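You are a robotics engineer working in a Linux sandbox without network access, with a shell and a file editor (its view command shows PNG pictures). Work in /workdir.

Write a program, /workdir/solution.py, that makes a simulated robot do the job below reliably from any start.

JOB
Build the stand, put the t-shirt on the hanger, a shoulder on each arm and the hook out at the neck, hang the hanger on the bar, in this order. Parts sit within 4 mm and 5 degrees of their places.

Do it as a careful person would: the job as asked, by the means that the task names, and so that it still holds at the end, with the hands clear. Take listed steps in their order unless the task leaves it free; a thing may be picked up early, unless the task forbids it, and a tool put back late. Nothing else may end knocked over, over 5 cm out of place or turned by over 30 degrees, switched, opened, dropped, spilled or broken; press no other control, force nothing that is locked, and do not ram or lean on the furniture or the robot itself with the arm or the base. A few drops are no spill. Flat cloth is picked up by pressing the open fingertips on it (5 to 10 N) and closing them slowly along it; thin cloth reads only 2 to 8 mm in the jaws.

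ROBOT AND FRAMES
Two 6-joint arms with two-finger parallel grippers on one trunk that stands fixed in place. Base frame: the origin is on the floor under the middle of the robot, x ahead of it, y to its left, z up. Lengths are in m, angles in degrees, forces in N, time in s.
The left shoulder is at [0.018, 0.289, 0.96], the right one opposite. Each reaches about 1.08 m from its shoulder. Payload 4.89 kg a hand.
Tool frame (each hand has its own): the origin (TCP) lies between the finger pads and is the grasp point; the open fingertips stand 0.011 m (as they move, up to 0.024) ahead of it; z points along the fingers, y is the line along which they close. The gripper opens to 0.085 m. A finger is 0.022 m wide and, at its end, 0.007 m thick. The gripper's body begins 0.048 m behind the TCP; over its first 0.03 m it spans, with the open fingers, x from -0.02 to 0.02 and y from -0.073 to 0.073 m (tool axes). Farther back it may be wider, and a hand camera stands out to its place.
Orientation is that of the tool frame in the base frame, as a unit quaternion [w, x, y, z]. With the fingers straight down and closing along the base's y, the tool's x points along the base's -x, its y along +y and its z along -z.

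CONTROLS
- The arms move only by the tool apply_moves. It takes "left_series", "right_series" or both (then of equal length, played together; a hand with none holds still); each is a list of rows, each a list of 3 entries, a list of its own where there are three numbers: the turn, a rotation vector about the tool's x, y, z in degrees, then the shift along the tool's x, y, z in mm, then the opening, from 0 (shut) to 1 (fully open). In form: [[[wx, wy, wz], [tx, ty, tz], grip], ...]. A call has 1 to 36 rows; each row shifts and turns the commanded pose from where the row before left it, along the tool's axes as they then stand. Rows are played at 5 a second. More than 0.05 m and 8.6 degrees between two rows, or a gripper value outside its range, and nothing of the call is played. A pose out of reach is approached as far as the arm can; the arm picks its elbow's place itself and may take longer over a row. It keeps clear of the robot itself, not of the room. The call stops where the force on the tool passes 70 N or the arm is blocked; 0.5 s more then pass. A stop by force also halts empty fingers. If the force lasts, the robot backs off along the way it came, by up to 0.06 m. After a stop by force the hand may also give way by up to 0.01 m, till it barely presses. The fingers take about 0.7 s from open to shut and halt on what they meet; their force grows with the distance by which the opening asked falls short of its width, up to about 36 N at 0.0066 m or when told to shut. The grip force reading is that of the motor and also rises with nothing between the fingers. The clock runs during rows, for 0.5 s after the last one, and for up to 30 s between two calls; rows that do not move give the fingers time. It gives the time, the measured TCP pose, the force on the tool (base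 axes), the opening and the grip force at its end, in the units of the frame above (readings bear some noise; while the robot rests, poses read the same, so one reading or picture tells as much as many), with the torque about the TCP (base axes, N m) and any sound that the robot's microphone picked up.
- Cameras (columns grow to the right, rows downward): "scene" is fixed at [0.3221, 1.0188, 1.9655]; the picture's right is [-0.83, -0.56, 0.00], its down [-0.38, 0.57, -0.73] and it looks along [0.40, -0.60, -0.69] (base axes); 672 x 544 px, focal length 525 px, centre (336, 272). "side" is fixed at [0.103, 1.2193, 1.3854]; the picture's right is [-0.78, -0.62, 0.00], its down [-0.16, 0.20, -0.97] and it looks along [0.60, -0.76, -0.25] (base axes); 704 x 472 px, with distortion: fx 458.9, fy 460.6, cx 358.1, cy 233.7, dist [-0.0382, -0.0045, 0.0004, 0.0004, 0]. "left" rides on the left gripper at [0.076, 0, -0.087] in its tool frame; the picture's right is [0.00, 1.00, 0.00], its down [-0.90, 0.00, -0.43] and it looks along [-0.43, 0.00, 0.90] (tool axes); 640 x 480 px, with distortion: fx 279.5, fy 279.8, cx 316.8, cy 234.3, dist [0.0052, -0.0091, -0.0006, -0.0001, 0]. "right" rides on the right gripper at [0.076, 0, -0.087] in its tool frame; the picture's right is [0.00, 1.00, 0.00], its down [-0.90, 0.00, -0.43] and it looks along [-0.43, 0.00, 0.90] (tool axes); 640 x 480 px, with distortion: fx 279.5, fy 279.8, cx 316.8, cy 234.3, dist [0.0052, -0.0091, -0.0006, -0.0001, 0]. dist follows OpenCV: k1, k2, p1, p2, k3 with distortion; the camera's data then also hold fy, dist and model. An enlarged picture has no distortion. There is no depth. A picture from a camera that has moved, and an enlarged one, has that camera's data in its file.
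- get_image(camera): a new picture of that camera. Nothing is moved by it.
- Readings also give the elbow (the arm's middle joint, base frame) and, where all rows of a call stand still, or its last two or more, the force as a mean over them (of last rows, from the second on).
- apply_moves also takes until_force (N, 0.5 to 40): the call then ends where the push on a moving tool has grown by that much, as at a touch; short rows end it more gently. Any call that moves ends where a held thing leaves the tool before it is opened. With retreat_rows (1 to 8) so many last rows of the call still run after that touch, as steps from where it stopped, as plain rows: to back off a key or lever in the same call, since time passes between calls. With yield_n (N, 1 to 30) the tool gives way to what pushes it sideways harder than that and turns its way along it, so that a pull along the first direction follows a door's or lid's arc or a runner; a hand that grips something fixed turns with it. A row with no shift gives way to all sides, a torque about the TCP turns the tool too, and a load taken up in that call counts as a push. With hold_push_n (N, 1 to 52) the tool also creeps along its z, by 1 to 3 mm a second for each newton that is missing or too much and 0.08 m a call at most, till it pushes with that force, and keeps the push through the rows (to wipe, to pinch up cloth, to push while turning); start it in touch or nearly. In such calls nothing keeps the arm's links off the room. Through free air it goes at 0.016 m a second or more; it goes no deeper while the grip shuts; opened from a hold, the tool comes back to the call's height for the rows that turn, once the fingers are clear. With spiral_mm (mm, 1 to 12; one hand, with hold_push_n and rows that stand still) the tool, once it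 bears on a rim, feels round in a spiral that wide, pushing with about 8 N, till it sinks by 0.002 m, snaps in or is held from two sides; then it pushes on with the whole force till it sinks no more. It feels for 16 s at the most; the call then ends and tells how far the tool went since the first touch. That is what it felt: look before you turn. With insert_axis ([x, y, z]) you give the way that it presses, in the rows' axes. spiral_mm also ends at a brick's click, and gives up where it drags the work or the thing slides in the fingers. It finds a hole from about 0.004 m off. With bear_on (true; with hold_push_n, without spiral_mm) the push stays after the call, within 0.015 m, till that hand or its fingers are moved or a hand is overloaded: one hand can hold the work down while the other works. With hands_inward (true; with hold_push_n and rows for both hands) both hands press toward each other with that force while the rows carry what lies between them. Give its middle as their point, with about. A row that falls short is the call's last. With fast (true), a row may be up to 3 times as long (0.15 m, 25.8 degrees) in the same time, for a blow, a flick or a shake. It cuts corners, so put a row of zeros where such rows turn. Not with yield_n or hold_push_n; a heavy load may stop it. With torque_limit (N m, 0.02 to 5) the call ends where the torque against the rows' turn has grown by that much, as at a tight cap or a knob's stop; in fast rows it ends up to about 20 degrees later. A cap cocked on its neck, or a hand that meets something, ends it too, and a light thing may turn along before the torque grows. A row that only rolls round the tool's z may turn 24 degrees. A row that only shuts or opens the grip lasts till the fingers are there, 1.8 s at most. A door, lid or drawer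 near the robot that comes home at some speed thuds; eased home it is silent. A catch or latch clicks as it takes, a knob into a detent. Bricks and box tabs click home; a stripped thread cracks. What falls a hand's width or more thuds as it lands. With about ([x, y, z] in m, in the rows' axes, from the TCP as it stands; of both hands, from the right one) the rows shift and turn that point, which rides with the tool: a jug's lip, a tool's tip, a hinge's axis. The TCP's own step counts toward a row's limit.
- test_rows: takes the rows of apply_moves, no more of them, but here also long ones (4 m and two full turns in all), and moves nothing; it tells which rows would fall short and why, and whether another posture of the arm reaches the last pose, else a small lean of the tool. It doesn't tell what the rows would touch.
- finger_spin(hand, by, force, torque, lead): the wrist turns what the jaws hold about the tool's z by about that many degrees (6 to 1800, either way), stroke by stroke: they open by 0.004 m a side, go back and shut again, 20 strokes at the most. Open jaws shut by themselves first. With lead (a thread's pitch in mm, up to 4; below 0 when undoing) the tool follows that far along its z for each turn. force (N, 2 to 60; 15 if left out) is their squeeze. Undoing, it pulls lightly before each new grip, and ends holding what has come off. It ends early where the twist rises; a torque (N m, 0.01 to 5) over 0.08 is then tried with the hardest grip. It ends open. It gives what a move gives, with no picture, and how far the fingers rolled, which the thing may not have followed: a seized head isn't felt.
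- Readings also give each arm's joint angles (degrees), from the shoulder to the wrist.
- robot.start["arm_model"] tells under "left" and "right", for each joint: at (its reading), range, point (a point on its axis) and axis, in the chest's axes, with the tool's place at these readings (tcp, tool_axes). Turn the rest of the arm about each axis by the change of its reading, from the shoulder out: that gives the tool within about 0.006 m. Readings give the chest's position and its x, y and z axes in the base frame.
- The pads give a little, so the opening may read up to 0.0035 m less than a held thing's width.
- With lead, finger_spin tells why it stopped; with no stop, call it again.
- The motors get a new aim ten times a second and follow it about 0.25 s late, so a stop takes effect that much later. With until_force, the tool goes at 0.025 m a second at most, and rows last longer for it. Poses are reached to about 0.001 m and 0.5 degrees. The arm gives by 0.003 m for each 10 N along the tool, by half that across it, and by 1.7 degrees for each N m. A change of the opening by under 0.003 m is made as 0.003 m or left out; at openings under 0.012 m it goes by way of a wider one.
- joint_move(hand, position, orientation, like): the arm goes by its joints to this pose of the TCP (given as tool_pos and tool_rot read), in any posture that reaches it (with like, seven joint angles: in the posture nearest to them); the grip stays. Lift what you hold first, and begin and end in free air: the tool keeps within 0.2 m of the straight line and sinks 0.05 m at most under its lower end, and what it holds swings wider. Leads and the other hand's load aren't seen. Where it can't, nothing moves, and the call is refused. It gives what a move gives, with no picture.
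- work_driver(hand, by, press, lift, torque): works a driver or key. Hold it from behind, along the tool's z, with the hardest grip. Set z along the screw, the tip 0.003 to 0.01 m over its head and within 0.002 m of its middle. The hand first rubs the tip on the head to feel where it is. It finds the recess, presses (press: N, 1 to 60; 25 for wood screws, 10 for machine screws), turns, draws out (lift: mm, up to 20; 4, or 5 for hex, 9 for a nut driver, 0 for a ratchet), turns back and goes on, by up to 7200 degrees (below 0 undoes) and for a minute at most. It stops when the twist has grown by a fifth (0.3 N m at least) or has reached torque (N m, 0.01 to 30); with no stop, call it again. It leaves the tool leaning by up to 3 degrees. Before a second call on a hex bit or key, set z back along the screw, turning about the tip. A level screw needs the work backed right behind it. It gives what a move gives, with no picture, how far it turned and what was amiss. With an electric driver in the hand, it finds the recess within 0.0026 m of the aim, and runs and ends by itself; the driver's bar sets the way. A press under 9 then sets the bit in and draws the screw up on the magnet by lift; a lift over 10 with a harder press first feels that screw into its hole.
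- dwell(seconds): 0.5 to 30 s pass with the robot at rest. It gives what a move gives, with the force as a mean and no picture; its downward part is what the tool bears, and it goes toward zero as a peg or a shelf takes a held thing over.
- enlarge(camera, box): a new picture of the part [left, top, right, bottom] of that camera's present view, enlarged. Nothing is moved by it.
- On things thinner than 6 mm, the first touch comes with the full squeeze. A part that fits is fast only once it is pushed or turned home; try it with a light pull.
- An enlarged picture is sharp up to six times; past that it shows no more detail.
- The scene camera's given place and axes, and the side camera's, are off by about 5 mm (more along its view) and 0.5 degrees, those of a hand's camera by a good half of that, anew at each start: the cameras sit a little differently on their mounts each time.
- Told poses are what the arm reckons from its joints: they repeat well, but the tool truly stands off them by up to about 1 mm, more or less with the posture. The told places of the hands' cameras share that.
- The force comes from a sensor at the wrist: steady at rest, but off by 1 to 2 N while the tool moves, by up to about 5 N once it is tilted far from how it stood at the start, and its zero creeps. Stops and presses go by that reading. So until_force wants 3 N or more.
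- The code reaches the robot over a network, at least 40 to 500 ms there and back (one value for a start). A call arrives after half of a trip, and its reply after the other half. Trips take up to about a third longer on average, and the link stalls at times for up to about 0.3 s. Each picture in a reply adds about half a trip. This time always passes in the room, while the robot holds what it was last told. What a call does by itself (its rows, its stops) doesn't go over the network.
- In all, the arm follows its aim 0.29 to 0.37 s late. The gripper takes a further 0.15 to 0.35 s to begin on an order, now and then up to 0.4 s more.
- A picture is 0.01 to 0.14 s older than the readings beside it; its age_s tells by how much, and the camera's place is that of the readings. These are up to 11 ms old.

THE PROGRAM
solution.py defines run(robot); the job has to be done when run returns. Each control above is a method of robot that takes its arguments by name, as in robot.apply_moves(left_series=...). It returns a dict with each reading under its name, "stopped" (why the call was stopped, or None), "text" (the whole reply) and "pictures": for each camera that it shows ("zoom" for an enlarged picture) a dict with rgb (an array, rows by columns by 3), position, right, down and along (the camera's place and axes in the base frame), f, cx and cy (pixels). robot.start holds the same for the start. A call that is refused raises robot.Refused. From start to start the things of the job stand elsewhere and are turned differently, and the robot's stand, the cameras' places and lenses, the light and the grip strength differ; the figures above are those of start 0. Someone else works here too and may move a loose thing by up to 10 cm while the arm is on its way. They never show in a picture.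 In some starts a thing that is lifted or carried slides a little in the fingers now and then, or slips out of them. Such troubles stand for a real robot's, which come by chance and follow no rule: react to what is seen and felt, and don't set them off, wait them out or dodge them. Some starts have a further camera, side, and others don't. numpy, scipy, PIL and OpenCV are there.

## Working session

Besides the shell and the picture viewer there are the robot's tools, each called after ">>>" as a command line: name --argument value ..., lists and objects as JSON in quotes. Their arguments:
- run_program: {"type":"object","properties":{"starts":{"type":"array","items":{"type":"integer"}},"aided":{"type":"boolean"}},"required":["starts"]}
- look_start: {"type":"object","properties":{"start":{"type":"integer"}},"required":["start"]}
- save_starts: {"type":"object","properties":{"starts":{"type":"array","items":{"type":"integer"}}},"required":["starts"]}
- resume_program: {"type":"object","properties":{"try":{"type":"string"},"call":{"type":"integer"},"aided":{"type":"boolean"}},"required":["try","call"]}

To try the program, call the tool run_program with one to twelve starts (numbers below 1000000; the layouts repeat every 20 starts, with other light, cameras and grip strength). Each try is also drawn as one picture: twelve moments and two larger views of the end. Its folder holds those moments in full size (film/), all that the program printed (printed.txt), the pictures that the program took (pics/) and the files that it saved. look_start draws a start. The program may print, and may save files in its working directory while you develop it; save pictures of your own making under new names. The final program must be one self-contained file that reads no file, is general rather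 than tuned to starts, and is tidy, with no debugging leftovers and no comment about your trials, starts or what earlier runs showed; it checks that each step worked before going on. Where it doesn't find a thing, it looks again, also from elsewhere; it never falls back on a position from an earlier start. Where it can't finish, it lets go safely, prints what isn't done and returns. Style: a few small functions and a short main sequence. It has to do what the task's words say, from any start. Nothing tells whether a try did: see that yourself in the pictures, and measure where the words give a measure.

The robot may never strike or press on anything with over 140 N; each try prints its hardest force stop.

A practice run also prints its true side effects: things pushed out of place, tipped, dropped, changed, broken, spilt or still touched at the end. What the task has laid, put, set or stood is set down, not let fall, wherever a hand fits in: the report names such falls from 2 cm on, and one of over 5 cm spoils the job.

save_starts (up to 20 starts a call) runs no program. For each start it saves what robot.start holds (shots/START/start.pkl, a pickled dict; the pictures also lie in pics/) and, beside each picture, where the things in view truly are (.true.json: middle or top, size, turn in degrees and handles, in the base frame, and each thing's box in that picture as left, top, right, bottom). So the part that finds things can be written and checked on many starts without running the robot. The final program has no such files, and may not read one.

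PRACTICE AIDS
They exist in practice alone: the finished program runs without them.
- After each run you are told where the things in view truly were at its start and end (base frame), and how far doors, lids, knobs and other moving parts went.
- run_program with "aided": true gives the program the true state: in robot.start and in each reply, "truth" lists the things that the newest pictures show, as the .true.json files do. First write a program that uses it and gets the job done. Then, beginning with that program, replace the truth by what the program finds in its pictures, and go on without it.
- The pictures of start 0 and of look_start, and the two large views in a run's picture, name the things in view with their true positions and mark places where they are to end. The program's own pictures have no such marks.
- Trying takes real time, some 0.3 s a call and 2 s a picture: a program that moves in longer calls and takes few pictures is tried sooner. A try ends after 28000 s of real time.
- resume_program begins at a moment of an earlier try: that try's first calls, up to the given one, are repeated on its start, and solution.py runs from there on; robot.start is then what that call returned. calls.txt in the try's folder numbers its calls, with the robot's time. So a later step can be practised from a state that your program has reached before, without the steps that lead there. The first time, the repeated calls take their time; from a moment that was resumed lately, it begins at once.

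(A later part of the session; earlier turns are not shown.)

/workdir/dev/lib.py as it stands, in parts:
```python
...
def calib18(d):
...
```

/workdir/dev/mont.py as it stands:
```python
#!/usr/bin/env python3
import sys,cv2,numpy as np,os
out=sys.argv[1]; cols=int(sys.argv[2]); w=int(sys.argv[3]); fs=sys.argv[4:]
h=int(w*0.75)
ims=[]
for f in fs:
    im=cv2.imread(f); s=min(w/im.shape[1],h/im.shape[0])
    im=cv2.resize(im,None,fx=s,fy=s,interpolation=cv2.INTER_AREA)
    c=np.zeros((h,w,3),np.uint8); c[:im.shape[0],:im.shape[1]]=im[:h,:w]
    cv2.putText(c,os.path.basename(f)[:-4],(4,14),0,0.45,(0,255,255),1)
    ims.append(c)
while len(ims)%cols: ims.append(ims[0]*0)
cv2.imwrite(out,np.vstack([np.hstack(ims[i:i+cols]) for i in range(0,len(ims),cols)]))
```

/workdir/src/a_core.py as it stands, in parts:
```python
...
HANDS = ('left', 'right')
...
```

```bash
cd /workdir && cat exp/as1.py exp/common.py
```

```text
LENGTH={'steel tube':0.335,'tube joiner':0.076,'post head':0.072}
RADIUS={'steel tube':0.008,'tube joiner':0.0125,'post head':0.0125}
def lying(centre,up,length):
    return frame(np.array(centre)-up*length/2,np.column_stack([-Z,np.cross(up,-Z),up]))
def sit(rig,hand,T,push,spiral,axis=-Z):
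    r=rig.call('apply_moves',**{hand+'_series':[[[0,0,0],[0,0,0],0.0]]*3},hold_push_n=push,spiral_mm=spiral,insert_axis=(rig.pose(hand)[:3,:3].T@axis).tolist())
    note(rig,f"sit {push}: {r['text']}")
def near(rig,name,p):
    rig.picture('scene'); ts=truth(rig,name)
    if not ts: return None
    t=min(ts,key=lambda t:np.linalg.norm(np.array(t['centre'])-p)); return t
def pick(rig,hand,T,opening,name,back=None):
    back=0.09*Z if back is None else back
    travel(rig,hand,shifted(T,back),opening)
    s=rig.go(hand,T,step=0.03); rig.jaws(hand,0,1); note(rig,f'picked {name} {s} gap {rig.gap(hand)}')
    rig.things.pop(name,None)
    s=rig.go(hand,shifted(T,0.1*Z),step=0.03); note(rig,f'lifted {s} gap {rig.gap(hand)}')
def load_of(G,kind): return carried(np.linalg.inv(G),chain([0,0,0],[0,0,LENGTH[kind]],RADIUS[kind]))
def seat_ease(rig,hand,G,seat,depth,post):
    room=Room(rig,hand,gap=0.04,load=NOTHING,beside=NOTHING,without=[post])
    def score(a):
        T=frame(seat,turn(Z,a))@G
        return room.ease(T,shifted(T,(depth+0.03)*Z))-abs(a-yaw_of(seat-SHOULDER*[1,SIDE[hand],1]))/300
    a=max(range(-50,51,10),key=score); return score(a),a
def pass_over(rig,giver,G,G2,kind):
    taker=OTHER[giver]; best=(-9,)
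    for a in (20,35,50):
        for b in (20,35,50):
            M=frame([0.66,0,1.12-G2[2,3]]); TG=M@frame([0,0,0],turn(Z,-SIDE[giver]*a))@G; TT=M@frame([0,0,0],turn(Z,-SIDE[taker]*b))@G2
            q=joints_for(giver,TG)
            if slack(q)<5: continue
            e=Room(rig,taker,gap=0.045,beside=arm_balls(giver,q,0.02,NOTHING)).ease(TT,shifted(TT,-0.07*TT[:3,2]))+(a+b)/1000
            if e>best[0]: best=(e,TG,TT)
    e,TG,TT=best; note(rig,f'handover ease {e}')
    travel(rig,giver,TG); travel(rig,taker,shifted(TT,-0.07*TT[:3,2]),0.5)
    keep(rig,f"ho{int(rig.now['clock'])}",rig.picture(taker))
    note(rig,f'truth at handover {near(rig,kind,M[:3,3]+LENGTH[kind]/2*Z)} expected {M[:3,3]+LENGTH[kind]/2*Z}')
    s=rig.go(taker,TT,step=0.025); rig.jaws(taker,0,1); note(rig,f'taken {s} gap {rig.gap(taker)} F {rig.force(taker)} {rig.force(giver)}')
    rig.jaws(giver,0.5,1); rig.load[giver]=NOTHING; rig.load[taker]=load_of(G2,kind)
    rig.go(giver,shifted(TG,-0.07*TG[:3,2])); park(rig,giver)
def put(rig,hand,G,a,mouth,kind,post,push,off):
    T=frame(mouth+off,turn(Z,a))@G
    travel(rig,hand,shifted(T,0.03*Z)); rig.go(hand,shifted(T,0.006*Z),step=0.015)
    c=(rig.pose(hand)@np.linalg.inv(G))[:3]@[0,0,LENGTH[kind]/2,1]
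    note(rig,f'over {mouth} off {off} expected {c} truth {near(rig,kind,c)} poseerr {angle_between(rig.pose(hand),T):.2f}')
    keep(rig,f"in{int(rig.now['clock'])}",rig.picture(hand))
    for f in push:
        sit(rig,hand,T,f,8); t=near(rig,kind,c)
        note(rig,f'   origin {(rig.pose(hand)@np.linalg.inv(G))[:3,3]} truth {t}')
    rig.jaws(hand,0.5,1); rig.load[hand]=NOTHING
    T=rig.pose(hand); rig.go(hand,shifted(T,-0.06*T[:3,2]))
    t=near(rig,kind,c); note(rig,f"released {t} base {truth(rig,'rail base')}")
    return t
def run(robot):
    rig=Rig(robot); n=layout(rig); th=robot.start['truth']; get=lambda k:[t for t in th if t['name']==k]
    b=get('rail base')[0]; d=heading(b['yaw'])
    sock={h:np.array([*b['centre'][:2],0.782])-SIDE[h]*0.2*d for h in HANDS}
    for i,t in enumerate(th):
        c=np.array(t['centre'])
        if t['name'] in ('tube joiner','post head'): rig.things[i]=chain([*c[:2],0.73],[*c[:2],0.785],0.013)
        if t['name'] in ('end knob','side hook'): rig.things[i]=np.array([[*c,0.018]])
        if t['name']=='t-shirt': rig.things[i]=np.array([[*c[:2],0.72,0.11]])
    for h in HANDS: rig.things[h]=chain([*sock[h][:2],0.73],sock[h],0.015)
    for h in HANDS:
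        for k,y in enumerate((0.12,0.42)):
            travel(rig,h,tool([0.66,SIDE[h]*y,1.1],0,0),1); keep(rig,f'sv_{h}{k}',rig.picture(h))
        for k,(dist,yaw,lean,roll,up) in enumerate([(0.2,0,0,0,-20),(0.36,0,0,0,-20),(0.2,0,15,70,-20),(0.2,0,15,-70,-20),(0.26,0,22,140*SIDE[h],0),(0.25,0,0,0,5)]):
            T=looking(sock[h],dist,yaw+yaw_of(sock[h]-SHOULDER*[1,SIDE[h],1]),lean,roll,up)
            if slack(joints_for(h,T))<0: note(rig,f'no view {h}{k}'); continue
            travel(rig,h,T); keep(rig,f'cal_{h}{k}',zoom_on(rig,h,sock[h],0.08))
        for i,t in enumerate(th):
            c=np.array(t['centre'])
            if t['name'] in ('tube joiner','post head','end knob','side hook','top bar') and (c[1]>0)==(h=='left'):
                nm=t['name'].split()[1]
                if nm=='bar':
                    travel(rig,h,looking(c+[0,0.08,0],0.36,0,0,0,-10)); keep(rig,'rack',rig.picture(h))
                    c=c-0.2*heading(t['yaw'])
                travel(rig,h,looking(c,0.22,0,0,0,-20)); keep(rig,f'{nm}{i}',zoom_on(rig,h,c,0.16))
                if n in (0,13) and nm in ('hook','knob','bar','head'):
                    T=looking(c,0.2,wrap(t['yaw']+(90 if nm in ('hook','bar') else 50),180)*0.7,40,0,0)
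                    if Room(rig,h).ease(T)>0: travel(rig,h,T); keep(rig,f'{nm}{i}s',zoom_on(rig,h,c,0.1))
        park(rig,h)
    rnd=np.random.default_rng(n); err=[0,0.002,0.004][n%3]
    def off(): return err*heading(rnd.uniform(0,360))
    top={h:sock[h] for h in HANDS}
    tubes=sorted(get('steel tube'),key=lambda t:-t['centre'][1])
    def grown(h,t):
        top[h]=np.array([*t['centre'][:2],t['foot_top_z'][1]]); rig.things[h]=chain([*sock[h][:2],0.73],top[h],0.013)
    def tube(h):
        t=tubes.pop(0); kind='steel tube'; P=lying(t['centre'],heading(wrap(t['yaw']+90,180)),0.335); flip=frame([0,0,0.335],turn(X,180))
        room=Room(rig,'right',gap=0.034,beside=NOTHING); best=(-9,); seat=top[h]-0.04*Z
        for s in np.arange(0.09,0.26,0.02):
            for lean in (60,75,90):
                for roll in (0,180):
                    G=tool([0,0,s],0,lean,roll); G=shifted(G,-0.006*G[:3,2]); T=(P if roll==0 else P@flip)@G
                    e=min(slack(joints_for('right',T)),slack(joints_for('right',shifted(T,0.1*Z))),15)/15
                    e2,a=seat_ease(rig,'right',G,seat,0.04,h) if h=='right' and e>0 else (1,0)
                    e=min(e,e2)-abs(s-0.167)*2-roll/600-(90-lean)/300
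                    if e>best[0]: best=(e,G,T,a,(s,lean,roll))
        e,G,T,a,info=best; note(rig,f'tube {h} {e} {info} {a}')
        pick(rig,'right',T,0.36,None); rig.load['right']=load_of(G,kind)
        if h=='left':
            G2=tool([0,0,info[0]+(0.07 if info[0]<0.17 else -0.07)],0,70); G2=shifted(G2,-0.003*G2[:3,2])
            e,a=seat_ease(rig,h,G2,seat,0.04,h); note(rig,f'left seat {e} {a}')
            pass_over(rig,'right',G,G2,kind); G=G2
        grown(h,put(rig,h,G,a,top[h],kind,h,(12,30,45),off())); park(rig,h)
    def small(kind,h,i):
        t=th[i]; p=np.array([*t['centre'][:2],0.72]); seat=top[h]-0.035*Z
        G=tool([0,0,0.055 if kind=='tube joiner' else 0.042],0,40 if kind=='tube joiner' else 15); g=h if kind=='tube joiner' else OTHER[h]
        room=Room(rig,g,gap=0.05,without=[i])
        def score(a): T=frame(p,turn(Z,a))@G; return room.ease(T,shifted(T,0.1*Z))-abs(a-yaw_of(p-SHOULDER*[1,SIDE[g],1]))/300
        a=max(range(-80,81,10),key=score); note(rig,f'{kind} {h} pick {a} {score(a)}')
        pick(rig,g,frame(p,turn(Z,a))@G,0.55,i); rig.load[g]=load_of(G,kind)
        if g!=h:
            G2=tool([0,0,0.014],0,90); pass_over(rig,g,G,G2,kind); G=G2; park(rig,g)
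        e,a=seat_ease(rig,h,G,seat,0.035,h); note(rig,f'seat {e} {a}')
        grown(h,put(rig,h,G,a,top[h],kind,h,(12,30,45),off())); park(rig,h)
    def pair(kind): return sorted([i for i,t in enumerate(th) if t['name']==kind],key=lambda i:-th[i]['centre'][1])
    for h in HANDS: tube(h)
    for h,i in zip(HANDS,pair('tube joiner')): small('tube joiner',h,i)
    for h in HANDS: tube(h)
    for h,i in zip(HANDS,pair('post head')[::-1]): small('post head',h,i)
import time
def shirt(rig):
    return [t for t in rig.now['truth'] if t['name']=='t-shirt'][0]
def stamp(rig,msg=''):
    print(f"[{time.strftime('%H:%M:%S')} t={rig.now['clock']}] {msg} gaps {rig.gap('left')} {rig.gap('right')} F {rig.force('left')} {rig.force('right')}", flush=True)
def tell(rig):
    s=shirt(rig); print('   own',s['own_corners'],'neck',s['neck'],'open',s['lies_open'],'c',s['centre'], flush=True)
def save(name,pic):
    im=pic['rgb']
    if pic['down'][2]>0.2: im=im[::-1,::-1]
    cv2.imwrite(name+'.png',np.ascontiguousarray(im[...,::-1]))
def pinch(rig,hand,p,yaw,lean=0,opening=0.5):
    T=tool([p[0],p[1],0.85],yaw,lean)
    rig.go(hand,[T,shifted(T,-0.095*Z)],grips={hand:opening})
    s=rig.go(hand,shifted(T,-0.125*Z),step=0.005,options=dict(until_force=4))
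    stamp(rig,f'touch {s} {rig.pose(hand)[:3,3]}')
    s=rig.play({hand:[rig.pose(hand)]*4},{hand:[opening*.6,opening*.3,0,0]},hold_push_n=6)
    stamp(rig,f'pinch {s} {rig.pose(hand)[:3,3]}')
def layout(rig):
    b=[t for t in rig.robot.start['truth'] if t['name']=='rail base'][0]['centre']
    L=[(.857,.092),(.846,-.191),(.882,-.073),(.856,.036),(.903,.053),(.908,-.017),(.947,-.068),(.906,-.087),(.899,-.039),(.915,-.058),(.913,-.038),(.901,-.022),(.888,.003),(.927,-.067),(.897,.083),(.926,-.033),(.915,.01),(.91,-.022),(.916,-.052),(.939,-.061)]
    return int(np.argmin(np.linalg.norm(np.array(L)-b[:2],axis=1)))
FAST=dict(step=0.048,swing=8.5)
def mv(rig,**a):
    goals={h:a[h] for h in HANDS if h in a}
    for h,g in goals.items():
        at=rig.pose(h)
        for T in (g if isinstance(g,list) else [g]):
            for s in np.linspace(0.1,1,10):
                q=joints_for(h,blend(at,T,s))
                if slack(q)<0: raise Failed(f'{h} no reach {q} {T[:3,3]}')
            at=T
    a={**FAST,**a}
    s=rig.move(**a)
    if s: raise Failed(s)
    for h,g in goals.items():
        T=g[-1] if isinstance(g,list) else g
        e=np.linalg.norm(rig.pose(h)[:3,3]-T[:3,3])
        if e>0.01: raise Failed(f'{h} short by {e} '+rig.now['text'][:300])
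def eye(cam_at,target,roll=0,up=12):
    """tool pose whose camera sits at cam_at and has target `up` degrees off tool z toward the fingers"""
    d=unit(np.array(target)-cam_at)
    T=tool([0,0,0],yaw_of(d),90+np.degrees(np.arcsin(d[2]))-up)
    T[:3,3]=np.array(cam_at)-T[:3,:3]@LENS
    return T
def take_sleeve(rig):
    sh=[t for t in rig.robot.start['truth'] if t['name']=='t-shirt'][0]
    p=np.array(sh['corners'][0])
    T=tool([p[0],p[1],0.85],-45)
    mv(rig,left=[T,shifted(T,-0.106*Z)],grips={'left':0.6})
    rig.jaws('left',0,1)
    stamp(rig,'closed')
    return p
def truth(rig,name): return [t for t in rig.now['truth'] if t['name']==name]
def hanger_frame(t):
    u=heading(t['yaw']); v=heading(t['yaw']+90)
    return frame([t['centre'][0],t['centre'][1],0.7425],np.column_stack([u,v,Z]))
GR=aim([0.017,0.060,0],[-0.567,-0.824,0],[-0.824,0.567,0])
def fetch_hanger(rig,GR=GR,vh=-115):
    H=hanger_frame([t for t in rig.robot.start['truth'] if t['name']=='hanger'][0])
    for lean in (10,15,20,25,30,35):
        z=np.array([0,np.sin(np.radians(lean)),-np.cos(np.radians(lean))])
        GL=aim(np.array([0,-0.0975,0])-0.008*z,z,X)
        if min(slack(joints_for('left',shifted(H@GL,dz*Z))) for dz in (0,0.08))>8: break
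    T=H@GL
    mv(rig,left=[shifted(T,[-0.1,0,0.15]),shifted(T,0.05*Z)],grips={'left':0.35})
    mv(rig,left=T,step=0.02)
    rig.jaws('left',0,1); stamp(rig,f'hanger gripped lean {lean}')
    mv(rig,left=[shifted(T,0.05*Z),shifted(T,[-0.15,-0.05,0.25])])
    H2=frame([0.62,0.08,1.12],np.column_stack([heading(vh-90),heading(vh),Z]))
    TR=H2@GR
    back=shifted(TR,-0.08*TR[:3,2])
    mv(rig,left=H2@GL,right=back,grips={'right':0.5})
    mv(rig,right=TR,step=0.02)
    save('handover',rig.picture('right'))
    rig.jaws('right',0,1); stamp(rig,'right gripped')
    rig.jaws('left',0.4,1)
    mv(rig,left=shifted(rig.pose('left'),-0.1*rig.pose('left')[:3,2]))
    rig.picture('right'); print(truth(rig,'hanger'),H2[:3,3])
def hanger_at(point,uv,f,tilt):
    a=np.radians(tilt); F=heading(f)
    u=Z*np.cos(a)-F*np.sin(a); v=-F*np.cos(a)-Z*np.sin(a)
    return frame(np.array(point)-uv[0]*u-uv[1]*v,np.column_stack([u,v,np.cross(u,v)]))
TIP=(-0.184,-0.080); APEX=(0,0.013)
def stem_grasp(H):
    for lean in range(0,70,2):
        z=np.array([0,np.sin(np.radians(lean)),-np.cos(np.radians(lean))])
        G=aim(np.array([0,0.025,0])-0.006*z,z,-Y)
        if min(slack(joints_for('left',shifted(H@G,dz*Z))) for dz in (0,0.05))>3: return G
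def hang_pose(point,uv,phi,e=Y):
    """hanger frame: -u tip toward e at phi=0, down at 90; point uv at `point`"""
    a=np.radians(phi); u=-e*np.cos(a)+Z*np.sin(a); v=Z*np.cos(a)+e*np.sin(a)
    return frame(np.array(point)-uv[0]*u-uv[1]*v,np.column_stack([u,v,np.cross(u,v)]))
def dark_hole(pic):
    im=cv2.GaussianBlur(pic['rgb'].astype(np.float32),(0,0),1.2); r,g,b=im[...,0],im[...,1],im[...,2]
    cloth=(r>1.3*g+1)&(b>0.8*g)&(r<170)
    level=np.median(r[cloth])
    lab,n=ndimage.label(ndimage.binary_opening(cloth&(r<0.35*level),iterations=2))
    if not n: return None
    k=1+np.argmax(ndimage.sum(lab>0,lab,range(1,n+1))); return lab==k
def meet(lines):
    A=sum(np.eye(3)-np.outer(d,d) for p,d in lines); b=sum((np.eye(3)-np.outer(d,d))@p for p,d in lines)
    return np.linalg.solve(A,b)
def look_down(cam_at,target,yaw):
    """tool pose with the camera at cam_at, its axis through target; picture's up toward heading yaw"""
    d=unit(np.array(target)-cam_at); r=unit(np.cross(d,-heading(yaw))); dn=np.cross(d,r)
    R=np.column_stack([-0.903*dn-0.43*d,r,-0.43*dn+0.903*d]); u,_,vt=np.linalg.svd(R); R=u@vt
    return frame(np.array(cam_at)-R@LENS,R)
EDGE=[.464,.468,.568,.528,.52,.524,.568,.552,.528,.572,.508,.528,.536,.56,.524,.524,.512,.524,.512,.57]
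def clear_table(rig,edge,y0):
    for t in rig.robot.start['truth']:
        c=np.array(t['centre'])
        if t['name'] in ('tube joiner','side hook','post head','end knob') and abs(c[1]-y0)<0.36 and c[1]<shirt(rig)['centre'][1]-0.14:
            h='left' if c[1]>0 else 'right'
            yaw=wrap(t['yaw'],180) if t['name']=='side hook' else 0
            T=tool([c[0],c[1],0.85],yaw)
            rig.go(h,T,grips={h:0.55},**FAST); rig.go(h,shifted(T,-0.104*Z),step=0.03); rig.jaws(h,0,1)
            rig.go(h,[T,tool([edge-0.07,c[1],0.85],0)],**FAST); rig.jaws(h,0.6,1)
            rig.go(h,tool([0.55,0.3*SIDE[h],1.0]),**FAST)
def flat_hanger(point,uv,a):
    u,v=heading(a),heading(a+90)
    return frame(np.array(point)-uv[0]*u-uv[1]*v,np.column_stack([u,v,Z]))
def at(H,u,v,n=0): return H[:3,3]+H[:3,:3]@[u,v,n]
def spin(T,degrees,parts=1):
    return [frame(T[:3,3],turn(Z,degrees*(k+1)/parts)@T[:3,:3]) for k in range(parts)]
```

```bash
cd /workdir && cat exp/sh12.py dev/fake.py dev/patch.py dev/short.py dev/g.sh build.sh; ls runs | tail -5; ls runs/018_*/ | head -60
```

```text
NOSE=np.array([-0.166,-0.080]); TIP1=(0.184,-0.080)
def ring_way(rho):
    way=[[(-0.06,-0.126,45),(-0.11,-0.122,28)],[(-0.155,-0.080-rho+0.002,5)]]
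    for d in (-25,-50,-75,-100):
        m=heading(d+90)[:2]; p=NOSE-rho*m-0.005*heading(d)[:2]
        way.append([(p[0],p[1],max(d,-90))])
    way.append([(-0.19,-0.035,-90),(-0.15,-0.012,-90)]); way.append([(-0.085,0.02,-75)])
    return way
def run(robot):
    rig=Rig(robot)
    n=layout(rig)
    #          kind az slide depth  a      b     rho
    kind,az,slide,deep,pa,pb,rho={
      0:('A',-90,0.035,0.010,0,-45,0.042), 11:('A',-90,0.035,0.010,-30,-20,0.047), 14:('A',-80,0.05,0.008,-15,-45,0.042), 15:('A',-90,0.02,0.012,-30,-45,0.047),
      16:('A',-80,0.04,0.006,-15,-10,0.040), 1:('A',-70,0.045,0.008,-30,-45,0.047), 3:('A',-100,0.035,0.008,0,-20,0.042),
      13:('T',-90,0.035,0.010,0.06,0.745,0.042), 18:('T',-80,0.02,0.010,0.075,0.75,0.047), 10:('T',-90,0.045,0.008,0.075,0.755,0.042),
      5:('T',-80,0.03,0.010,0.05,0.743,0.047), 12:('T',-70,0.035,0.008,0.09,0.76,0.042)}[n]
    log=open('log.txt','w')
    def note(m):
        s=shirt(rig); log.write(f"t={rig.now['clock']} {m} gaps {rig.gap('left')} {rig.gap('right')} F {rig.force('left')} {rig.force('right')} T {rig.now['left_torque']} neck {s['neck']} {[(t['yaw'],t['tilt']) for t in truth(rig,'hanger')]}\n"); log.flush()
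    base=truth(rig,'rail base')[0]['centre']; edge=EDGE[n]; y0=base[1]+0.01
    H0=hanger_frame(truth(rig,'hanger')[0]); p=np.array(shirt(rig)['corners'][0])
    if kind=='T': clear_table(rig,edge,y0)
    C=np.array([0.63,0.24,1.40]); F=heading(45); L=heading(135); roll=-150-(az+90)+180
    N=np.array([0.62,0.18,1.10]); T=tool([p[0],p[1],0.85],135)
    mv(rig,left=[tool([0.6,0.4,1.05],67),T],right=[tool([0.55,-0.1,1.15],30,45),tool(N-0.15*F,45,90)],grips={'left':0.6,'right':1})
    mv(rig,left=shifted(T,-0.106*Z)); rig.jaws('left',0,1)
    mv(rig,left=[shifted(T,0.15*Z),tool(C+[0,0.12,0],45,8),tool(C,-20,15,roll)],rest=6)
    rig.picture('right')
    d=wrap(az-yaw_of(np.array(shirt(rig)['neck'])-C-[0.002,0.008,0])); roll-=d
    mv(rig,left=tool(C,-20,15,roll),swing=4,rest=5)
    save('a',rig.picture('right')); note(f'a roll {roll}')
    N=np.array(shirt(rig)['neck']); along=unit(-0.45*L-0.89*Z); out=np.cross(along,F); out*=np.sign(out@-L)
    G=N+deep*F
    mv(rig,right=[tool(G-0.09*F,45,90,-25),tool(G-0.05*F,45,90,-25)],grips={'right':0.27}); save('b',rig.picture('right'))
    G2=G+slide*along+0.012*out-0.1*slide*F
    mv(rig,right=[tool(G,45,90,-25),tool(G+0.012*out,45,90,-25),tool(G2,45,90,-25)],step=0.015); save('c',rig.picture('right'))
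    rig.jaws('right',0,1); save('d',rig.picture('right')); note('grasp')
    if rig.gap('right')<0.0007: return
    span=np.linalg.norm(C-G2)-0.012
    GH=stem_grasp(H0); TH=H0@GH
    def fetch():
        mv(rig,left=[shifted(TH,[-0.12,0,0.2]),shifted(TH,0.05*Z)],grips={'left':0.35})
        mv(rig,left=TH,step=0.025); rig.jaws('left',0,1)
    def snap(name,M,size=0.6):
        save(name,rig.picture('right')); save(name+'l',rig.picture('left')); save(name+'s',zoom_on(rig,'scene',M,size))
        if 'side' in robot.start['pictures'] and kind=='A': save(name+'t',zoom_on(rig,'side',M,size))
        note(name)
    def both(TL,TR,**a):
        s=rig.move(left=TL,right=TR,**a)
        log.write(f"   {s} off L {rig.pose('left')[:3,3]-TL[-1][:3,3]} R {rig.pose('right')[:3,3]-TR[-1][:3,3]}\n")
        return s
    if kind=='A':
        P=np.array([0.47,-0.04,1.26]); TR=tool(P,45,pa,90)
        mv(rig,left=[tool([0.68,0.26,1.33],-20,15,roll),tool(P+0.26*F+0.03*L-0.1*Z,-20,15,0)],right=[tool([0.54,0.05,1.17],45,50,30),tool(P,45,15,90)])
        rig.jaws('left',0.6,1)
        mv(rig,left=tool([0.72,0.35,1.2],-10,10),right=TR)
        fetch()
        FLIP=np.diag([-1.0,1,-1,1])
        def hanger(point,uv,al):
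            u=F*np.cos(np.radians(al))+Z*np.sin(np.radians(al)); v=-F*np.sin(np.radians(al))+Z*np.cos(np.radians(al))
            return frame(np.array(point)-uv[0]*u-uv[1]*v,np.column_stack([u,v,np.cross(u,v)]))@FLIP@GH
        zt=TR[:3,2]; m=np.cross(zt,L); m*=np.sign(m@F)
        al=-155+pa*0.5; dd=-90+pa-al
        def nose(y,z): return hanger(P+y*m+z*zt,(0.166,-0.080),al)
        mv(rig,left=[shifted(TH,0.05*Z),tool([0.78,0.4,1.05],-20,45,-60),nose(0.12,0.04)])
        M=P+0.08*F-0.1*Z
        mv(rig,left=nose(0.036,0.016),step=0.03); snap('e',M)
        mv(rig,left=[nose(0.031,0.032),nose(0.02,0.045),nose(0,0.051)],step=0.01); snap('f',M)
        vb=-0.0975-0.006-0.024*np.sin(np.radians(dd))-0.009*np.cos(np.radians(dd))
        mv(rig,left=[hanger(P,(0.12,vb),al),hanger(P,(0.07,vb),al)],step=0.02); snap('g',M)
        mv(rig,left=hanger(P,(-0.01,vb),al),step=0.02); snap('h',M)
        way=ring_way(rho); als=[-100,-75,pb-10,pb-5,pb,pb*0.6,pb*0.3,0]; was=al
        for k,(st,a1) in enumerate(zip(way,als)):
            TL,TRs=[],[]
            for i,(u,v,d) in enumerate(st):
                a=was+(a1-was)*(i+1)/len(st); TL.append(hanger(P,(u,v),a)); TRs.append(tool(P,45,90+a+d,90))
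            was=a1
            s=both(TL,TRs,step=0.015,swing=7,rest=1); snap(f'i{k}',M)
            if s or rig.gap('right')<0.0007: return
            if k==2 and np.linalg.norm(rig.force('right'))<8: return
        rig.jaws('right',0.4,1)
        mv(rig,right=[shifted(rig.pose('right'),0.06*Z),tool([0.45,-0.28,1.3],45,40),tool([0.78,-0.25,1.15],95,60)],left=[shifted(rig.pose('left'),[0.01,0.02,0.0]),tool([0.58,0.15,1.35],-35,90),tool([0.58,0.2,1.35],-20,90)],rest=3)
        snap('z',np.array([0.58,0.2,1.15]),0.9)
        return
    de=-25; S,A=heading(de),heading(de+90); h,zh=pa,pb
    sk=0.10; wide=np.sqrt(span**2-sk**2)-0.01
    Q=np.array([edge+0.06,0.02,0.72]); top=min(base[0]-0.11-Q[0],0.2)
    def lay(s,z,f):
        R=Q+s*S+(z+0.024)*Z
        return tool(Q+(s+sk*f)*S+wide*A+(0.024+max(z-sk*(1-f),0.03))*Z,-50,30,30-60*f),tool(R,de+90,20)
    W=[lay(top-0.03,0.52,0),lay(top+0.01,0.36,0),lay(top,top+0.06,0),lay(top/2,top/2+h+0.02,0.4),lay(0,h,1)]
    mv(rig,left=[tool([0.68,0.3,1.33],-30,20,roll),W[0][0]],right=[tool([0.64,0.05,1.17],60,55,-10),W[0][1]],rest=3)
    save('es',zoom_on(rig,'scene',Q+[0.1,0.1,0.3],0.9))
    mv(rig,left=[q[0] for q in W[1:]],right=[q[1] for q in W[1:]],step=0.03)
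    rig.jaws('left',0.6,1)
    mv(rig,left=[shifted(W[-1][0],[-0.01,0.04,0.06]),tool([0.7,0.42,1.0],0)])
    fetch()
    def flat(s,l,a,z=zh): return flat_hanger(Q+s*S+l*A+(z-0.72)*Z,TIP1,de+a)
    M=Q+0.04*S+0.06*A+0.03*Z
    start=flat(-0.06,0.03,30)@GH
    mv(rig,left=[shifted(TH,0.05*Z),tool([0.7,0.4,0.95],50),shifted(start,[-0.02,0.08,0.08]),start]); snap('e',M)
    mv(rig,left=[flat(0.03,0.045,30)@GH,flat(0.085,0.09,45)@GH],step=0.02); snap('f',M)
    H3,H4=flat(0.105,0.17,62),flat(0.12,0.26,75); up=0.72+h+0.024-zh
    mv(rig,left=H3@GH,right=tool(at(H3,0.03,-0.115,up*0.85),de+90,25),step=0.02); snap('g',M)
    mv(rig,left=H4@GH,right=tool(at(H4,-0.06,-0.125,0.04),de+90,30),step=0.02); snap('h',M)
    H=flat(0.14,0.26,75,0.81)
    for k,st in enumerate(ring_way(rho)):
        TRs=[tool(at(H,u,v,-0.004+0.02*(d==45)+0.025*(k>5)),min(75,de+75+d),55 if k<7 else 35) for u,v,d in st]
        s=both([H@GH]*len(st),TRs,step=0.015,swing=7,rest=1); snap(f'i{k}',M)
        if s or rig.gap('right')<0.0007: return
        if k==2 and np.linalg.norm(rig.force('right'))<8: return
    rig.jaws('right',0.4,1); T=rig.pose('left')
    mv(rig,right=[shifted(rig.pose('right'),[-0.02,-0.03,0.08]),tool([edge+0.02,y0-0.25,1.0],50,25)]); snap('y',M)
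    mv(rig,left=[shifted(T,0.15*Z),tool([0.6,0.22,1.15],90,30),tool([0.6,0.22,1.3],30,70),tool([0.6,0.2,1.35],-20,90)],right=[tool([0.5,-0.25,1.0],50,45)]*2+[tool([0.6,-0.25,1.15],70,60),tool([0.78,-0.25,1.15],95,60)],rest=3)
    snap('z',np.array([0.58,0.2,1.15]),0.9)
"""kinematic dry run of solution.py: python3 dev/fake.py START"""
import sys,pickle,json,glob,numpy as np,os,time
src=open('/workdir/solution.py').read(); G={}; exec(compile(src,'solution.py','exec'),G)
from scipy.spatial.transform import Rotation
os.makedirs('/tmp/fk',exist_ok=True); os.chdir('/tmp/fk')
if os.path.exists('log.txt'): os.remove('log.txt')
G['keep']=lambda *a: None
if os.path.exists('/workdir/dev/patch.py'): exec(open('/workdir/dev/patch.py').read(),G)
class Fake:
    class Refused(Exception): pass
    def __init__(s,n):
        s.n=n
        s.start=pickle.load(open(f'/workdir/shots/{n}/start.pkl','rb'))
        th={}
        for f in glob.glob(f'/workdir/shots/{n}/pics/*.true.json'):
            for x in json.load(open(f))['things']: th[(x['name'],tuple(x['centre']))]=x
        s.start['truth']=list(th.values()); s.now=dict(s.start); s.now['text']=''
        for t in s.start['truth']:
            if t['name']=='t-shirt': t['neck']=[0.627,0.178,1.085]
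        s.T={h:G['Rig'](s).pose(h) for h in ('left','right')}; s.calls=0
    def apply_moves(s,**a):
        s.calls+=1
        for h in s.T:
            for w,t,g in a.get(h+'_series',[]):
                assert np.linalg.norm(w)<8.6*(3 if a.get('fast') else 1)+1e-6 and np.linalg.norm(t)<50*(3 if a.get('fast') else 1)+1e-6
                s.T[h]=s.T[h]@G['frame'](np.array(t)/1000,Rotation.from_rotvec(np.radians(w)).as_matrix())
                s.now[h+'_finger_gap']=max(0.002,g*0.085)
            if a.get(h+'_series') and a.get('insert_axis'): s.T[h]=s.T[h]@G['frame'](np.array(a['insert_axis'])*G.get('SINK',0.013))
            q=G['joints_for'](h,s.T[h])
            if G['slack'](q)<0: sys.stderr.write(f'{s.n} {h} t={s.now["clock"]} bad {q}\n')
            x,y,z,w=Rotation.from_matrix(s.T[h][:3,:3]).as_quat()
            s.now[h+'_tool_rot']=[w,x,y,z]; s.now[h+'_tool_pos']=list(s.T[h][:3,3])
            if q is not None: s.now[h+'_joint angles']=list(np.insert(q,2,0))
        s.now['clock']=round(s.now['clock']+0.7+0.2*max(len(a.get(h+'_series',[])) for h in s.T),1)
        return dict(s.now)
    def dwell(s,seconds): s.now['clock']+=seconds; return dict(s.now)
    def get_image(s,camera): return dict(s.now,pictures=s.start['pictures'])
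    def enlarge(s,camera,box): return dict(s.now,pictures={'zoom':s.start['pictures'][camera]})
np.set_printoptions(precision=3,suppress=True,linewidth=200)
for n in sys.argv[1:]:
    import io,contextlib,traceback
    buf=io.StringIO(); r=Fake(int(n)); t0=time.time()
    try:
        with contextlib.redirect_stdout(buf): G['run'](r)
        print(n,'ok',r.now['clock'],'calls',r.calls,'cpu',round(time.time()-t0),buf.getvalue()[-200:])
    except Exception as e:
        print(n,buf.getvalue()[-200:]); tb=traceback.extract_tb(e.__traceback__); print(" > ".join(f"{f.name}:{f.lineno}" for f in tb[1:]), repr(e)[:200])
def near(rig,name,p):
    p=np.array(p)-0.04*Z
    return dict(centre=list(p),foot_top_z=[p[2]-LENGTH[name]/2,p[2]+LENGTH[name]/2])
import sys,re
for l in open(sys.argv[1]).read().split('\n['):
    l=l.replace('\n',' | ')
    l=re.sub(r'^\[?\d\d:\d\d:\d\d t=','',l)
    l=re.sub(r"'size': \[[^\]]*\], ",'',l); l=re.sub(r", 'box': \[[^\]]*\]",'',l); l=re.sub(r"'name': '[^']*', ",'',l); l=l.replace("'",'').replace('np.float64','')
    l=re.sub(r"\| ((left|right)_[a-z_ ]*|chest [a-z]*|(left|right) joints allow[^:]*): [^|]*",'',l); l=re.sub(r'clock: [\d.]* ','',l)
    l=l.replace('foot_top_z','z').replace('tool went since the first touch','went').replace('centre: ','')
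    print(l[:int(sys.argv[2]) if len(sys.argv)>2 else 300])
#!/bin/bash
# montage with gamma: g.sh cols width files -> /tmp/m1.png
python3 /workdir/dev/mont.py /tmp/m1.png "$@"
python3 -c "
import cv2,numpy as np
im=cv2.imread('/tmp/m1.png'); cv2.imwrite('/tmp/m1.png',(255*(im/255.)**0.6).astype(np.uint8))"
#!/bin/bash
# usage: build.sh exp.py  -> solution.py = src/*.py + exp
cd /workdir; cat src/[a-y]_*.py > solution.py; echo >> solution.py; echo >> solution.py; cat "$@" >> solution.py; python3 -m py_compile solution.py
018_start26
018_start33
018_start41
018_start54
018_start59
runs/018_start107/:
bar11.json
bar11.png
cal_left2.json
cal_left2.png
cal_left3.json
cal_left3.png
cal_left4.json
cal_left4.png
cal_left5.json
cal_left5.png
cal_right2.json
cal_right2.png
cal_right3.json
cal_right3.png
cal_right4.json
cal_right4.png
cal_right5.json
cal_right5.png
calls.txt
film
film.png
head10.json
head10.png
head5.json
head5.png
ho95.json
ho95.png
hook4.json
hook4.png
hook9.json
hook9.png
in111.json
in111.png
joiner3.json
joiner3.png
joiner8.json
joiner8.png
knob12.json
knob12.png
knob13.json
knob13.png
log.txt
pics
printed.txt
rack.json
rack.png
solution.py
sv_left0.json
sv_left0.png
sv_left1.json
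sv_left1.png
sv_right0.json
sv_right0.png
sv_right1.json
sv_right1.png

runs/018_start20/:
bar11.json
bar11.png
```

View /workdir/start0/pics/000_scene.png

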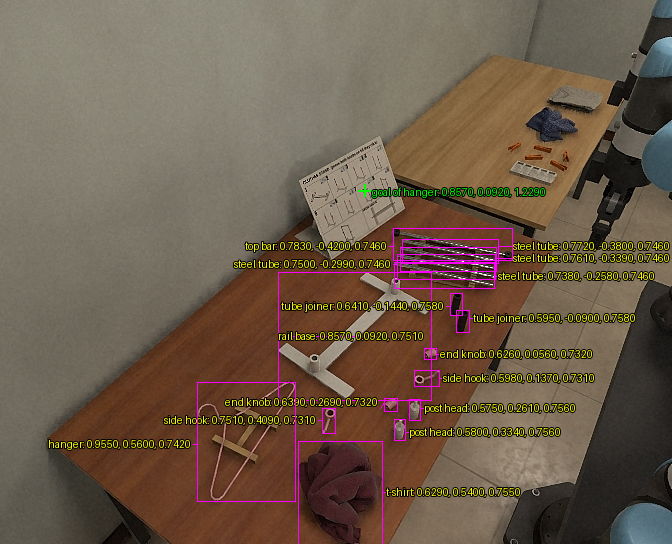

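```bash
cd /workdir && ls runs/018_start26/*.png | xargs -n1 basename | tr '\n' ' '; cat > /tmp/t.py <<'E'
exec(open('/workdir/dev/lib.py').read())
for d in sorted(glob.glob('/workdir/runs/018_*')):
    c=calib18(d); print(d[-4:], *[(np.round(c[h][:3]*1000,1),np.round(np.degrees(c[h][3:6]),2)) for h in HANDS])
E
python3 /tmp/t.py; f=$(ls runs/018_start26/in*.png | head -6); dev/g.sh 3 520 runs/018_start26/rack.png runs/018_start26/bar*.png runs/018_start26/cal_left2.png $f
```

```text
bar11.png cal_left2.png cal_left3.png cal_left4.png cal_left5.png cal_right2.png cal_right3.png cal_right4.png cal_right5.png film.png head10.png head5.png ho101.png ho412.png ho590.png ho683.png hook4.png hook9.png in117.png in198.png in276.png in355.png in427.png in509.png in612.png joiner3.png joiner8.png knob12.png knob13.png rack.png sv_left0.png sv_left1.png sv_right0.png sv_right1.png t107 (array([ 1.4, -0. , -0.1]), array([0.  , 0.04, 0.  ])) (array([ 1.9, -0.1, -1.8]), array([-0.03, -0.07,  0.16]))
rt20 (array([-2.7, -0.8,  3.6]), array([0.09, 0.02, 0.27])) (array([-2.6, -0.6,  4.5]), array([-0.03,  0.  , -0.18]))
t208 (array([-0.8,  1.1,  3.6]), array([-0.02,  0.15,  0.05])) (array([ 1. , -3.9, -1.6]), array([ 0.22, -0.04,  0.23]))
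rt26 (array([ 3. ,  1.8, -2.5]), array([-0.03,  0.  ,  0.23])) (array([ 1.4,  0.2, -5.2]), array([-0.07, -0.16,  0.03]))
rt33 (array([-1.4, -3.7,  1.7]), array([ 0.09, -0.01, -0.04])) (array([-1.6,  0.4, -0.8]), array([-0.05, -0.08, -0.03]))
rt41 (array([2.5, 4.1, 1. ]), array([-0.12,  0.08, -0.16])) (array([ 0.7, -0.6, -4.1]), array([-0.15, -0.12, -0.25]))
rt54 (array([ 1.3,  0. , -3.1]), array([ 0.07, -0.  ,  0.08])) (array([ 3. , -1.4, -3.2]), array([0.03, 0.03, 0.28]))
rt59 (array([-1. , -0.1, -0.8]), array([-0.05, -0.05,  0.2 ])) (array([-2.5,  1.3,  4.5]), array([-0.1 ,  0.03, -0.  ]))
```

View /tmp/m1.png

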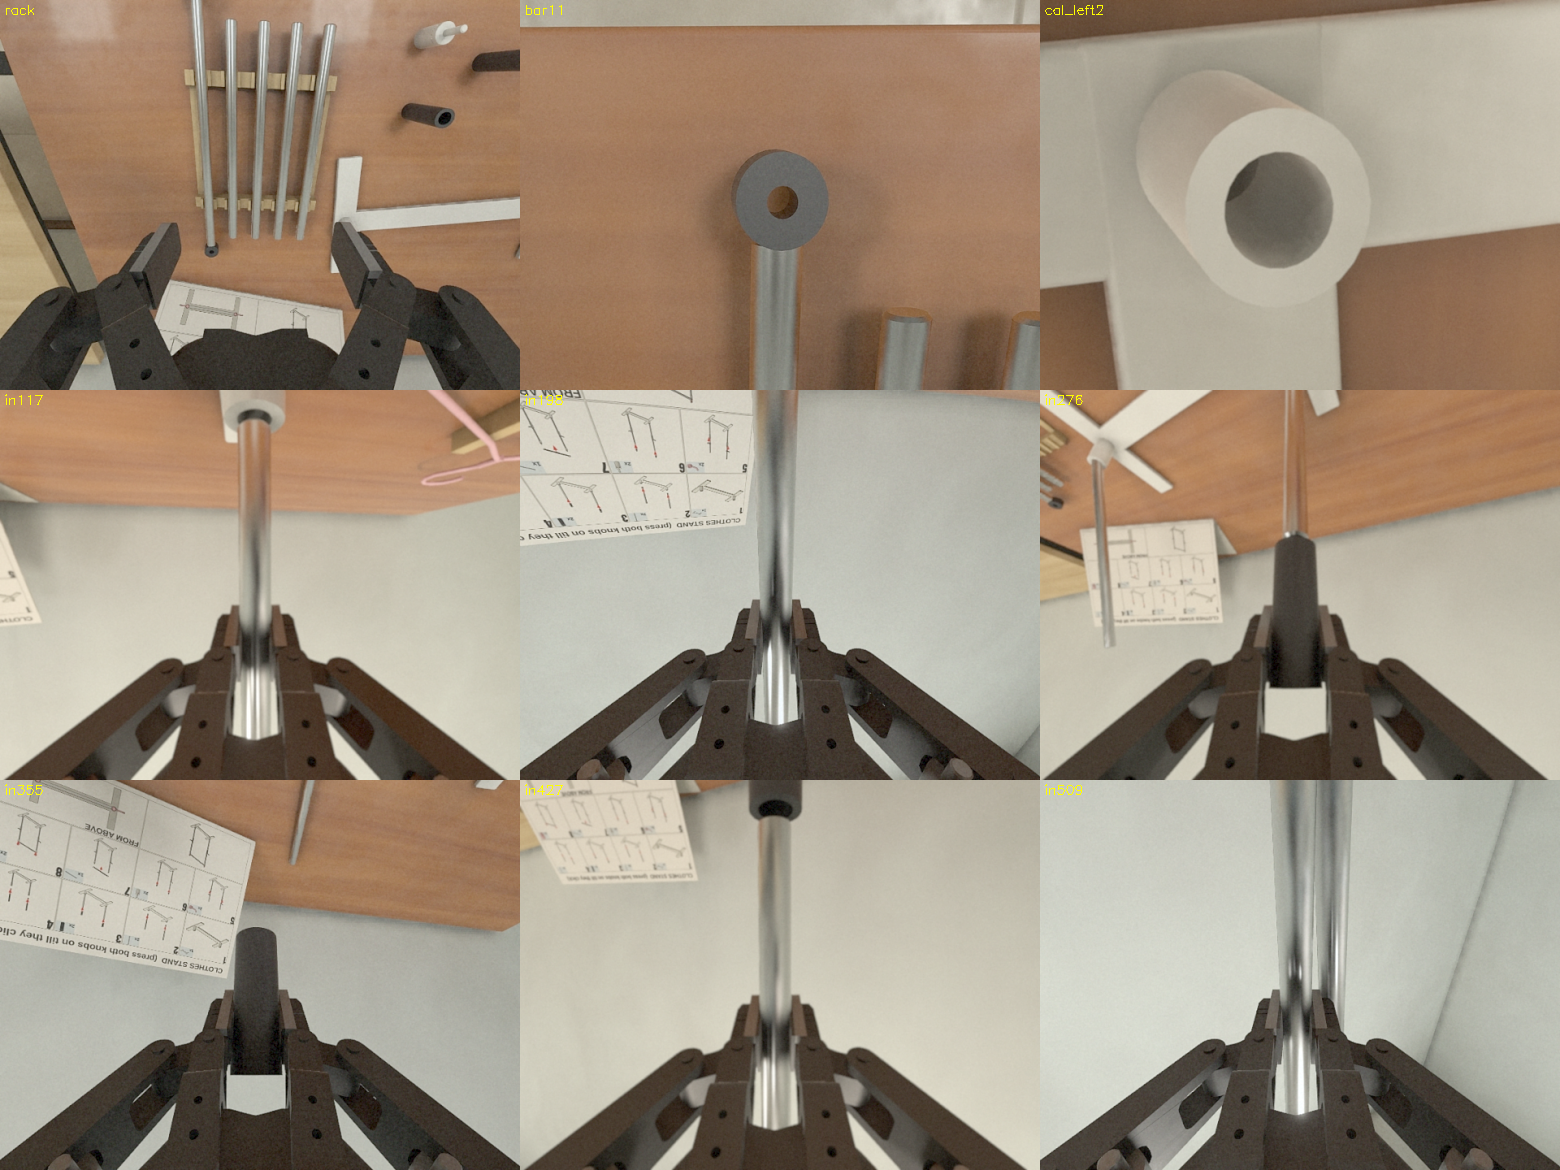

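```bash
cd /workdir && cat > /tmp/t.py <<'E'
exec(open('/workdir/dev/lib.py').read())
names=set()
for n in range(20):
    th={}
    for f in glob.glob(f'/workdir/shots/{n}/pics/*.true.json'):
        for x in json.load(open(f))['things']: th[(x['name'],tuple(x['centre']))]=x
    th=list(th.values()); names|={t['name'] for t in th}
    g=lambda k:[t for t in th if t['name']==k]
    b=g('rail base')[0]
    print(n,np.round(b['centre'][:2],2),'bar',np.round(g('top bar')[0]['centre'][:2],2),g('top bar')[0]['yaw'],*[k.split()[1][:2]+' '+' '.join(f"{t['centre'][0]:.2f},{t['centre'][1]:.2f}" for t in g(k)) for k in ('tube joiner','side hook','post head','end knob')])
print(names); print([t for t in th if t['name'] in('rail base','top bar','end knob','side hook')][:6])
E
python3 /tmp/t.py; dev/g.sh 4 400 runs/018_start{26,33,107,59}/sv_right1.png runs/018_start{26,33,107,59}/sv_right0.png; grep -m3 -i "sound\|click\|thud" runs/018_*/log.txt | cut -c1-100 | head -3; grep -h -i -o "[^.|]*\(click\|thud\)[^.|]*" runs/018_*/log.txt | sort | uniq -c | head
```

```text
0 [0.86 0.09] bar [ 0.78 -0.42] 15.0 jo 0.64,-0.14 0.59,-0.09 ho 0.75,0.41 0.60,0.14 he 0.58,0.33 0.57,0.26 kn 0.63,0.06 0.64,0.27
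1 [ 0.85 -0.19] bar [ 0.79 -0.67] -10.0 jo 0.55,-0.19 0.63,-0.28 ho 0.74,0.08 0.61,-0.07 he 0.60,-0.01 0.57,-0.26 kn 0.75,0.19 0.62,-0.14
2 [ 0.88 -0.07] bar [ 0.81 -0.55] 3.0 jo 0.65,0.21 0.68,-0.11 ho 0.75,0.22 0.69,-0.00 he 0.70,-0.27 0.70,-0.16 kn 0.60,0.12 0.82,0.26
3 [0.86 0.04] bar [ 0.8  -0.43] -9.0 jo 0.61,-0.31 0.61,-0.20 ho 0.60,0.35 0.62,0.17 he 0.65,-0.03 0.59,0.04 kn 0.59,-0.11 0.76,0.33
4 [0.9  0.05] bar [ 0.85 -0.47] 17.0 jo 0.69,0.14 0.63,-0.21 ho 0.77,0.36 0.70,0.22 he 0.74,0.08 0.60,0.07 kn 0.61,0.30 0.61,0.23
5 [ 0.91 -0.02] bar [ 0.85 -0.49] -8.0 jo 0.69,0.03 0.61,-0.26 ho 0.61,0.24 0.62,0.06 he 0.61,-0.20 0.71,-0.09 kn 0.70,-0.15 0.77,0.32
6 [ 0.95 -0.07] bar [ 0.82 -0.52] -2.0 jo 0.76,-0.20 0.69,-0.11 ho 0.68,0.26 0.73,0.01 he 0.67,-0.20 0.61,0.02 kn 0.83,0.29 0.68,0.16
7 [ 0.91 -0.09] bar [ 0.9  -0.56] 18.0 jo 0.69,-0.11 0.63,-0.22 ho 0.69,0.23 0.69,0.08 he 0.63,0.16 0.68,0.01 kn 0.83,0.21 0.64,-0.29
8 [ 0.9  -0.04] bar [ 0.83 -0.49] -7.0 jo 0.58,-0.12 0.59,-0.26 ho 0.78,0.26 0.67,0.11 he 0.67,-0.11 0.64,-0.23 kn 0.79,0.35 0.67,0.24
9 [ 0.92 -0.06] bar [ 0.81 -0.56] -9.0 jo 0.63,-0.27 0.62,-0.13 ho 0.64,0.27 0.72,0.07 he 0.63,0.12 0.61,-0.04 kn 0.69,-0.06 0.70,-0.19
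10 [ 0.91 -0.04] bar [ 0.8  -0.56] 4.0 jo 0.57,-0.22 0.67,-0.15 ho 0.65,0.19 0.72,0.04 he 0.60,-0.01 0.65,-0.31 kn 0.73,0.21 0.62,0.06
11 [ 0.9  -0.02] bar [ 0.71 -0.49] -5.0 jo 0.58,-0.05 0.60,-0.23 ho 0.66,0.29 0.69,0.06 he 0.69,0.21 0.60,0.07 kn 0.71,-0.04 0.60,-0.15
12 [0.89 0.  ] bar [ 0.77 -0.51] -8.0 jo 0.67,-0.08 0.57,-0.28 ho 0.58,0.19 0.62,0.07 he 0.71,0.10 0.62,-0.15 kn 0.73,0.28 0.70,0.00
13 [ 0.93 -0.07] bar [ 0.89 -0.55] -16.0 jo 0.69,-0.36 0.67,-0.18 ho 0.69,0.15 0.68,-0.06 he 0.76,0.03 0.66,-0.29 kn 0.59,-0.07 0.70,-0.11
14 [0.9  0.08] bar [ 0.84 -0.4 ] -7.0 jo 0.71,-0.13 0.67,0.27 ho 0.65,0.34 0.65,0.17 he 0.65,-0.04 0.63,0.10 kn 0.67,0.01 0.57,0.17
15 [ 0.93 -0.03] bar [ 0.78 -0.54] -19.0 jo 0.63,-0.34 0.60,0.05 ho 0.75,0.07 0.66,-0.02 he 0.62,-0.11 0.64,0.22 kn 0.73,-0.11 0.58,0.15
16 [0.92 0.01] bar [ 0.76 -0.46] -9.0 jo 0.61,-0.15 0.71,-0.15 ho 0.58,0.13 0.70,0.04 he 0.63,0.00 0.67,-0.06 kn 0.74,0.28 0.71,0.19
17 [ 0.91 -0.02] bar [ 0.82 -0.51] -19.0 jo 0.59,-0.05 0.63,-0.28 ho 0.62,0.18 0.64,0.01 he 0.68,-0.21 0.59,0.00 kn 0.70,0.29 0.69,-0.07
18 [ 0.92 -0.05] bar [ 0.77 -0.53] -6.0 jo 0.71,-0.06 0.63,-0.10 ho 0.76,0.23 0.67,0.03 he 0.61,0.11 0.58,0.17 kn 0.58,0.29 0.64,-0.16
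19 [ 0.94 -0.06] bar [ 0.9  -0.55] -17.0 jo 0.66,-0.29 0.74,-0.32 ho 0.73,0.16 0.72,0.09 he 0.72,-0.18 0.74,-0.09 kn 0.61,0.08 0.74,-0.03
{'side hook', 'hanger', 'tube joiner', 'steel tube', 't-shirt', 'rail base', 'end knob', 'top bar', 'post head'}
[{'name': 'rail base', 'centre': [0.939, -0.061, 0.751], 'size': [0.44, 0.26, 0.062], 'yaw': -91.0, 'tilt': 0, 'foot_top_z': [0.72, 0.782], 'box': [192, 275, 325, 337]}, {'name': 'side hook', 'centre': [0.733, 0.158, 0.731], 'size': [0.077, 0.027, 0.023], 'yaw': -161.0, 'tilt': 2, 'foot_top_z': [0.718, 0.743], 'box': [319, 248, 331, 268]}, {'name': 'side hook', 'centre': [0.725, 0.093, 0.731], 'size': [0.077, 0.027, 0.023], 'yaw': -163.0, 'tilt': 2, 'foot_top_z': [0.718, 0.743], 'box': [299, 246, 310, 266]}, {'name': 'top bar', 'centre': [0.901, -0.546, 0.746], 'size': [0.427, 0.027, 0.016], 'yaw': -17.0, 'tilt': 8, 'foot_top_z': [0.736, 0.756], 'box': [111, 248, 123, 348]}, {'name': 'end knob', 'centre': [0.614, 0.078, 0.732], 'size': [0.025, 0.025, 0.032], 'yaw': 86.0, 'tilt': 85, 'foot_top_z': [0.718, 0.746], 'box': [293, 220, 303, 227]}, {'name': 'end knob', 'centre': [0.741, -0.034, 0.732], 'size': [0.025, 0.025, 0.032], 'yaw': 30.0, 'tilt': 85, 'foot_top_z': [0.718, 0.746], 'box': [259, 255, 270, 265]}]
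runs/018_start26/log.txt:heard: thud, thud
runs/018_start26/log.txt:heard: thud
runs/018_start54/log.txt:heard: thud
      2 heard: thud
      1 heard: thud, thud
```

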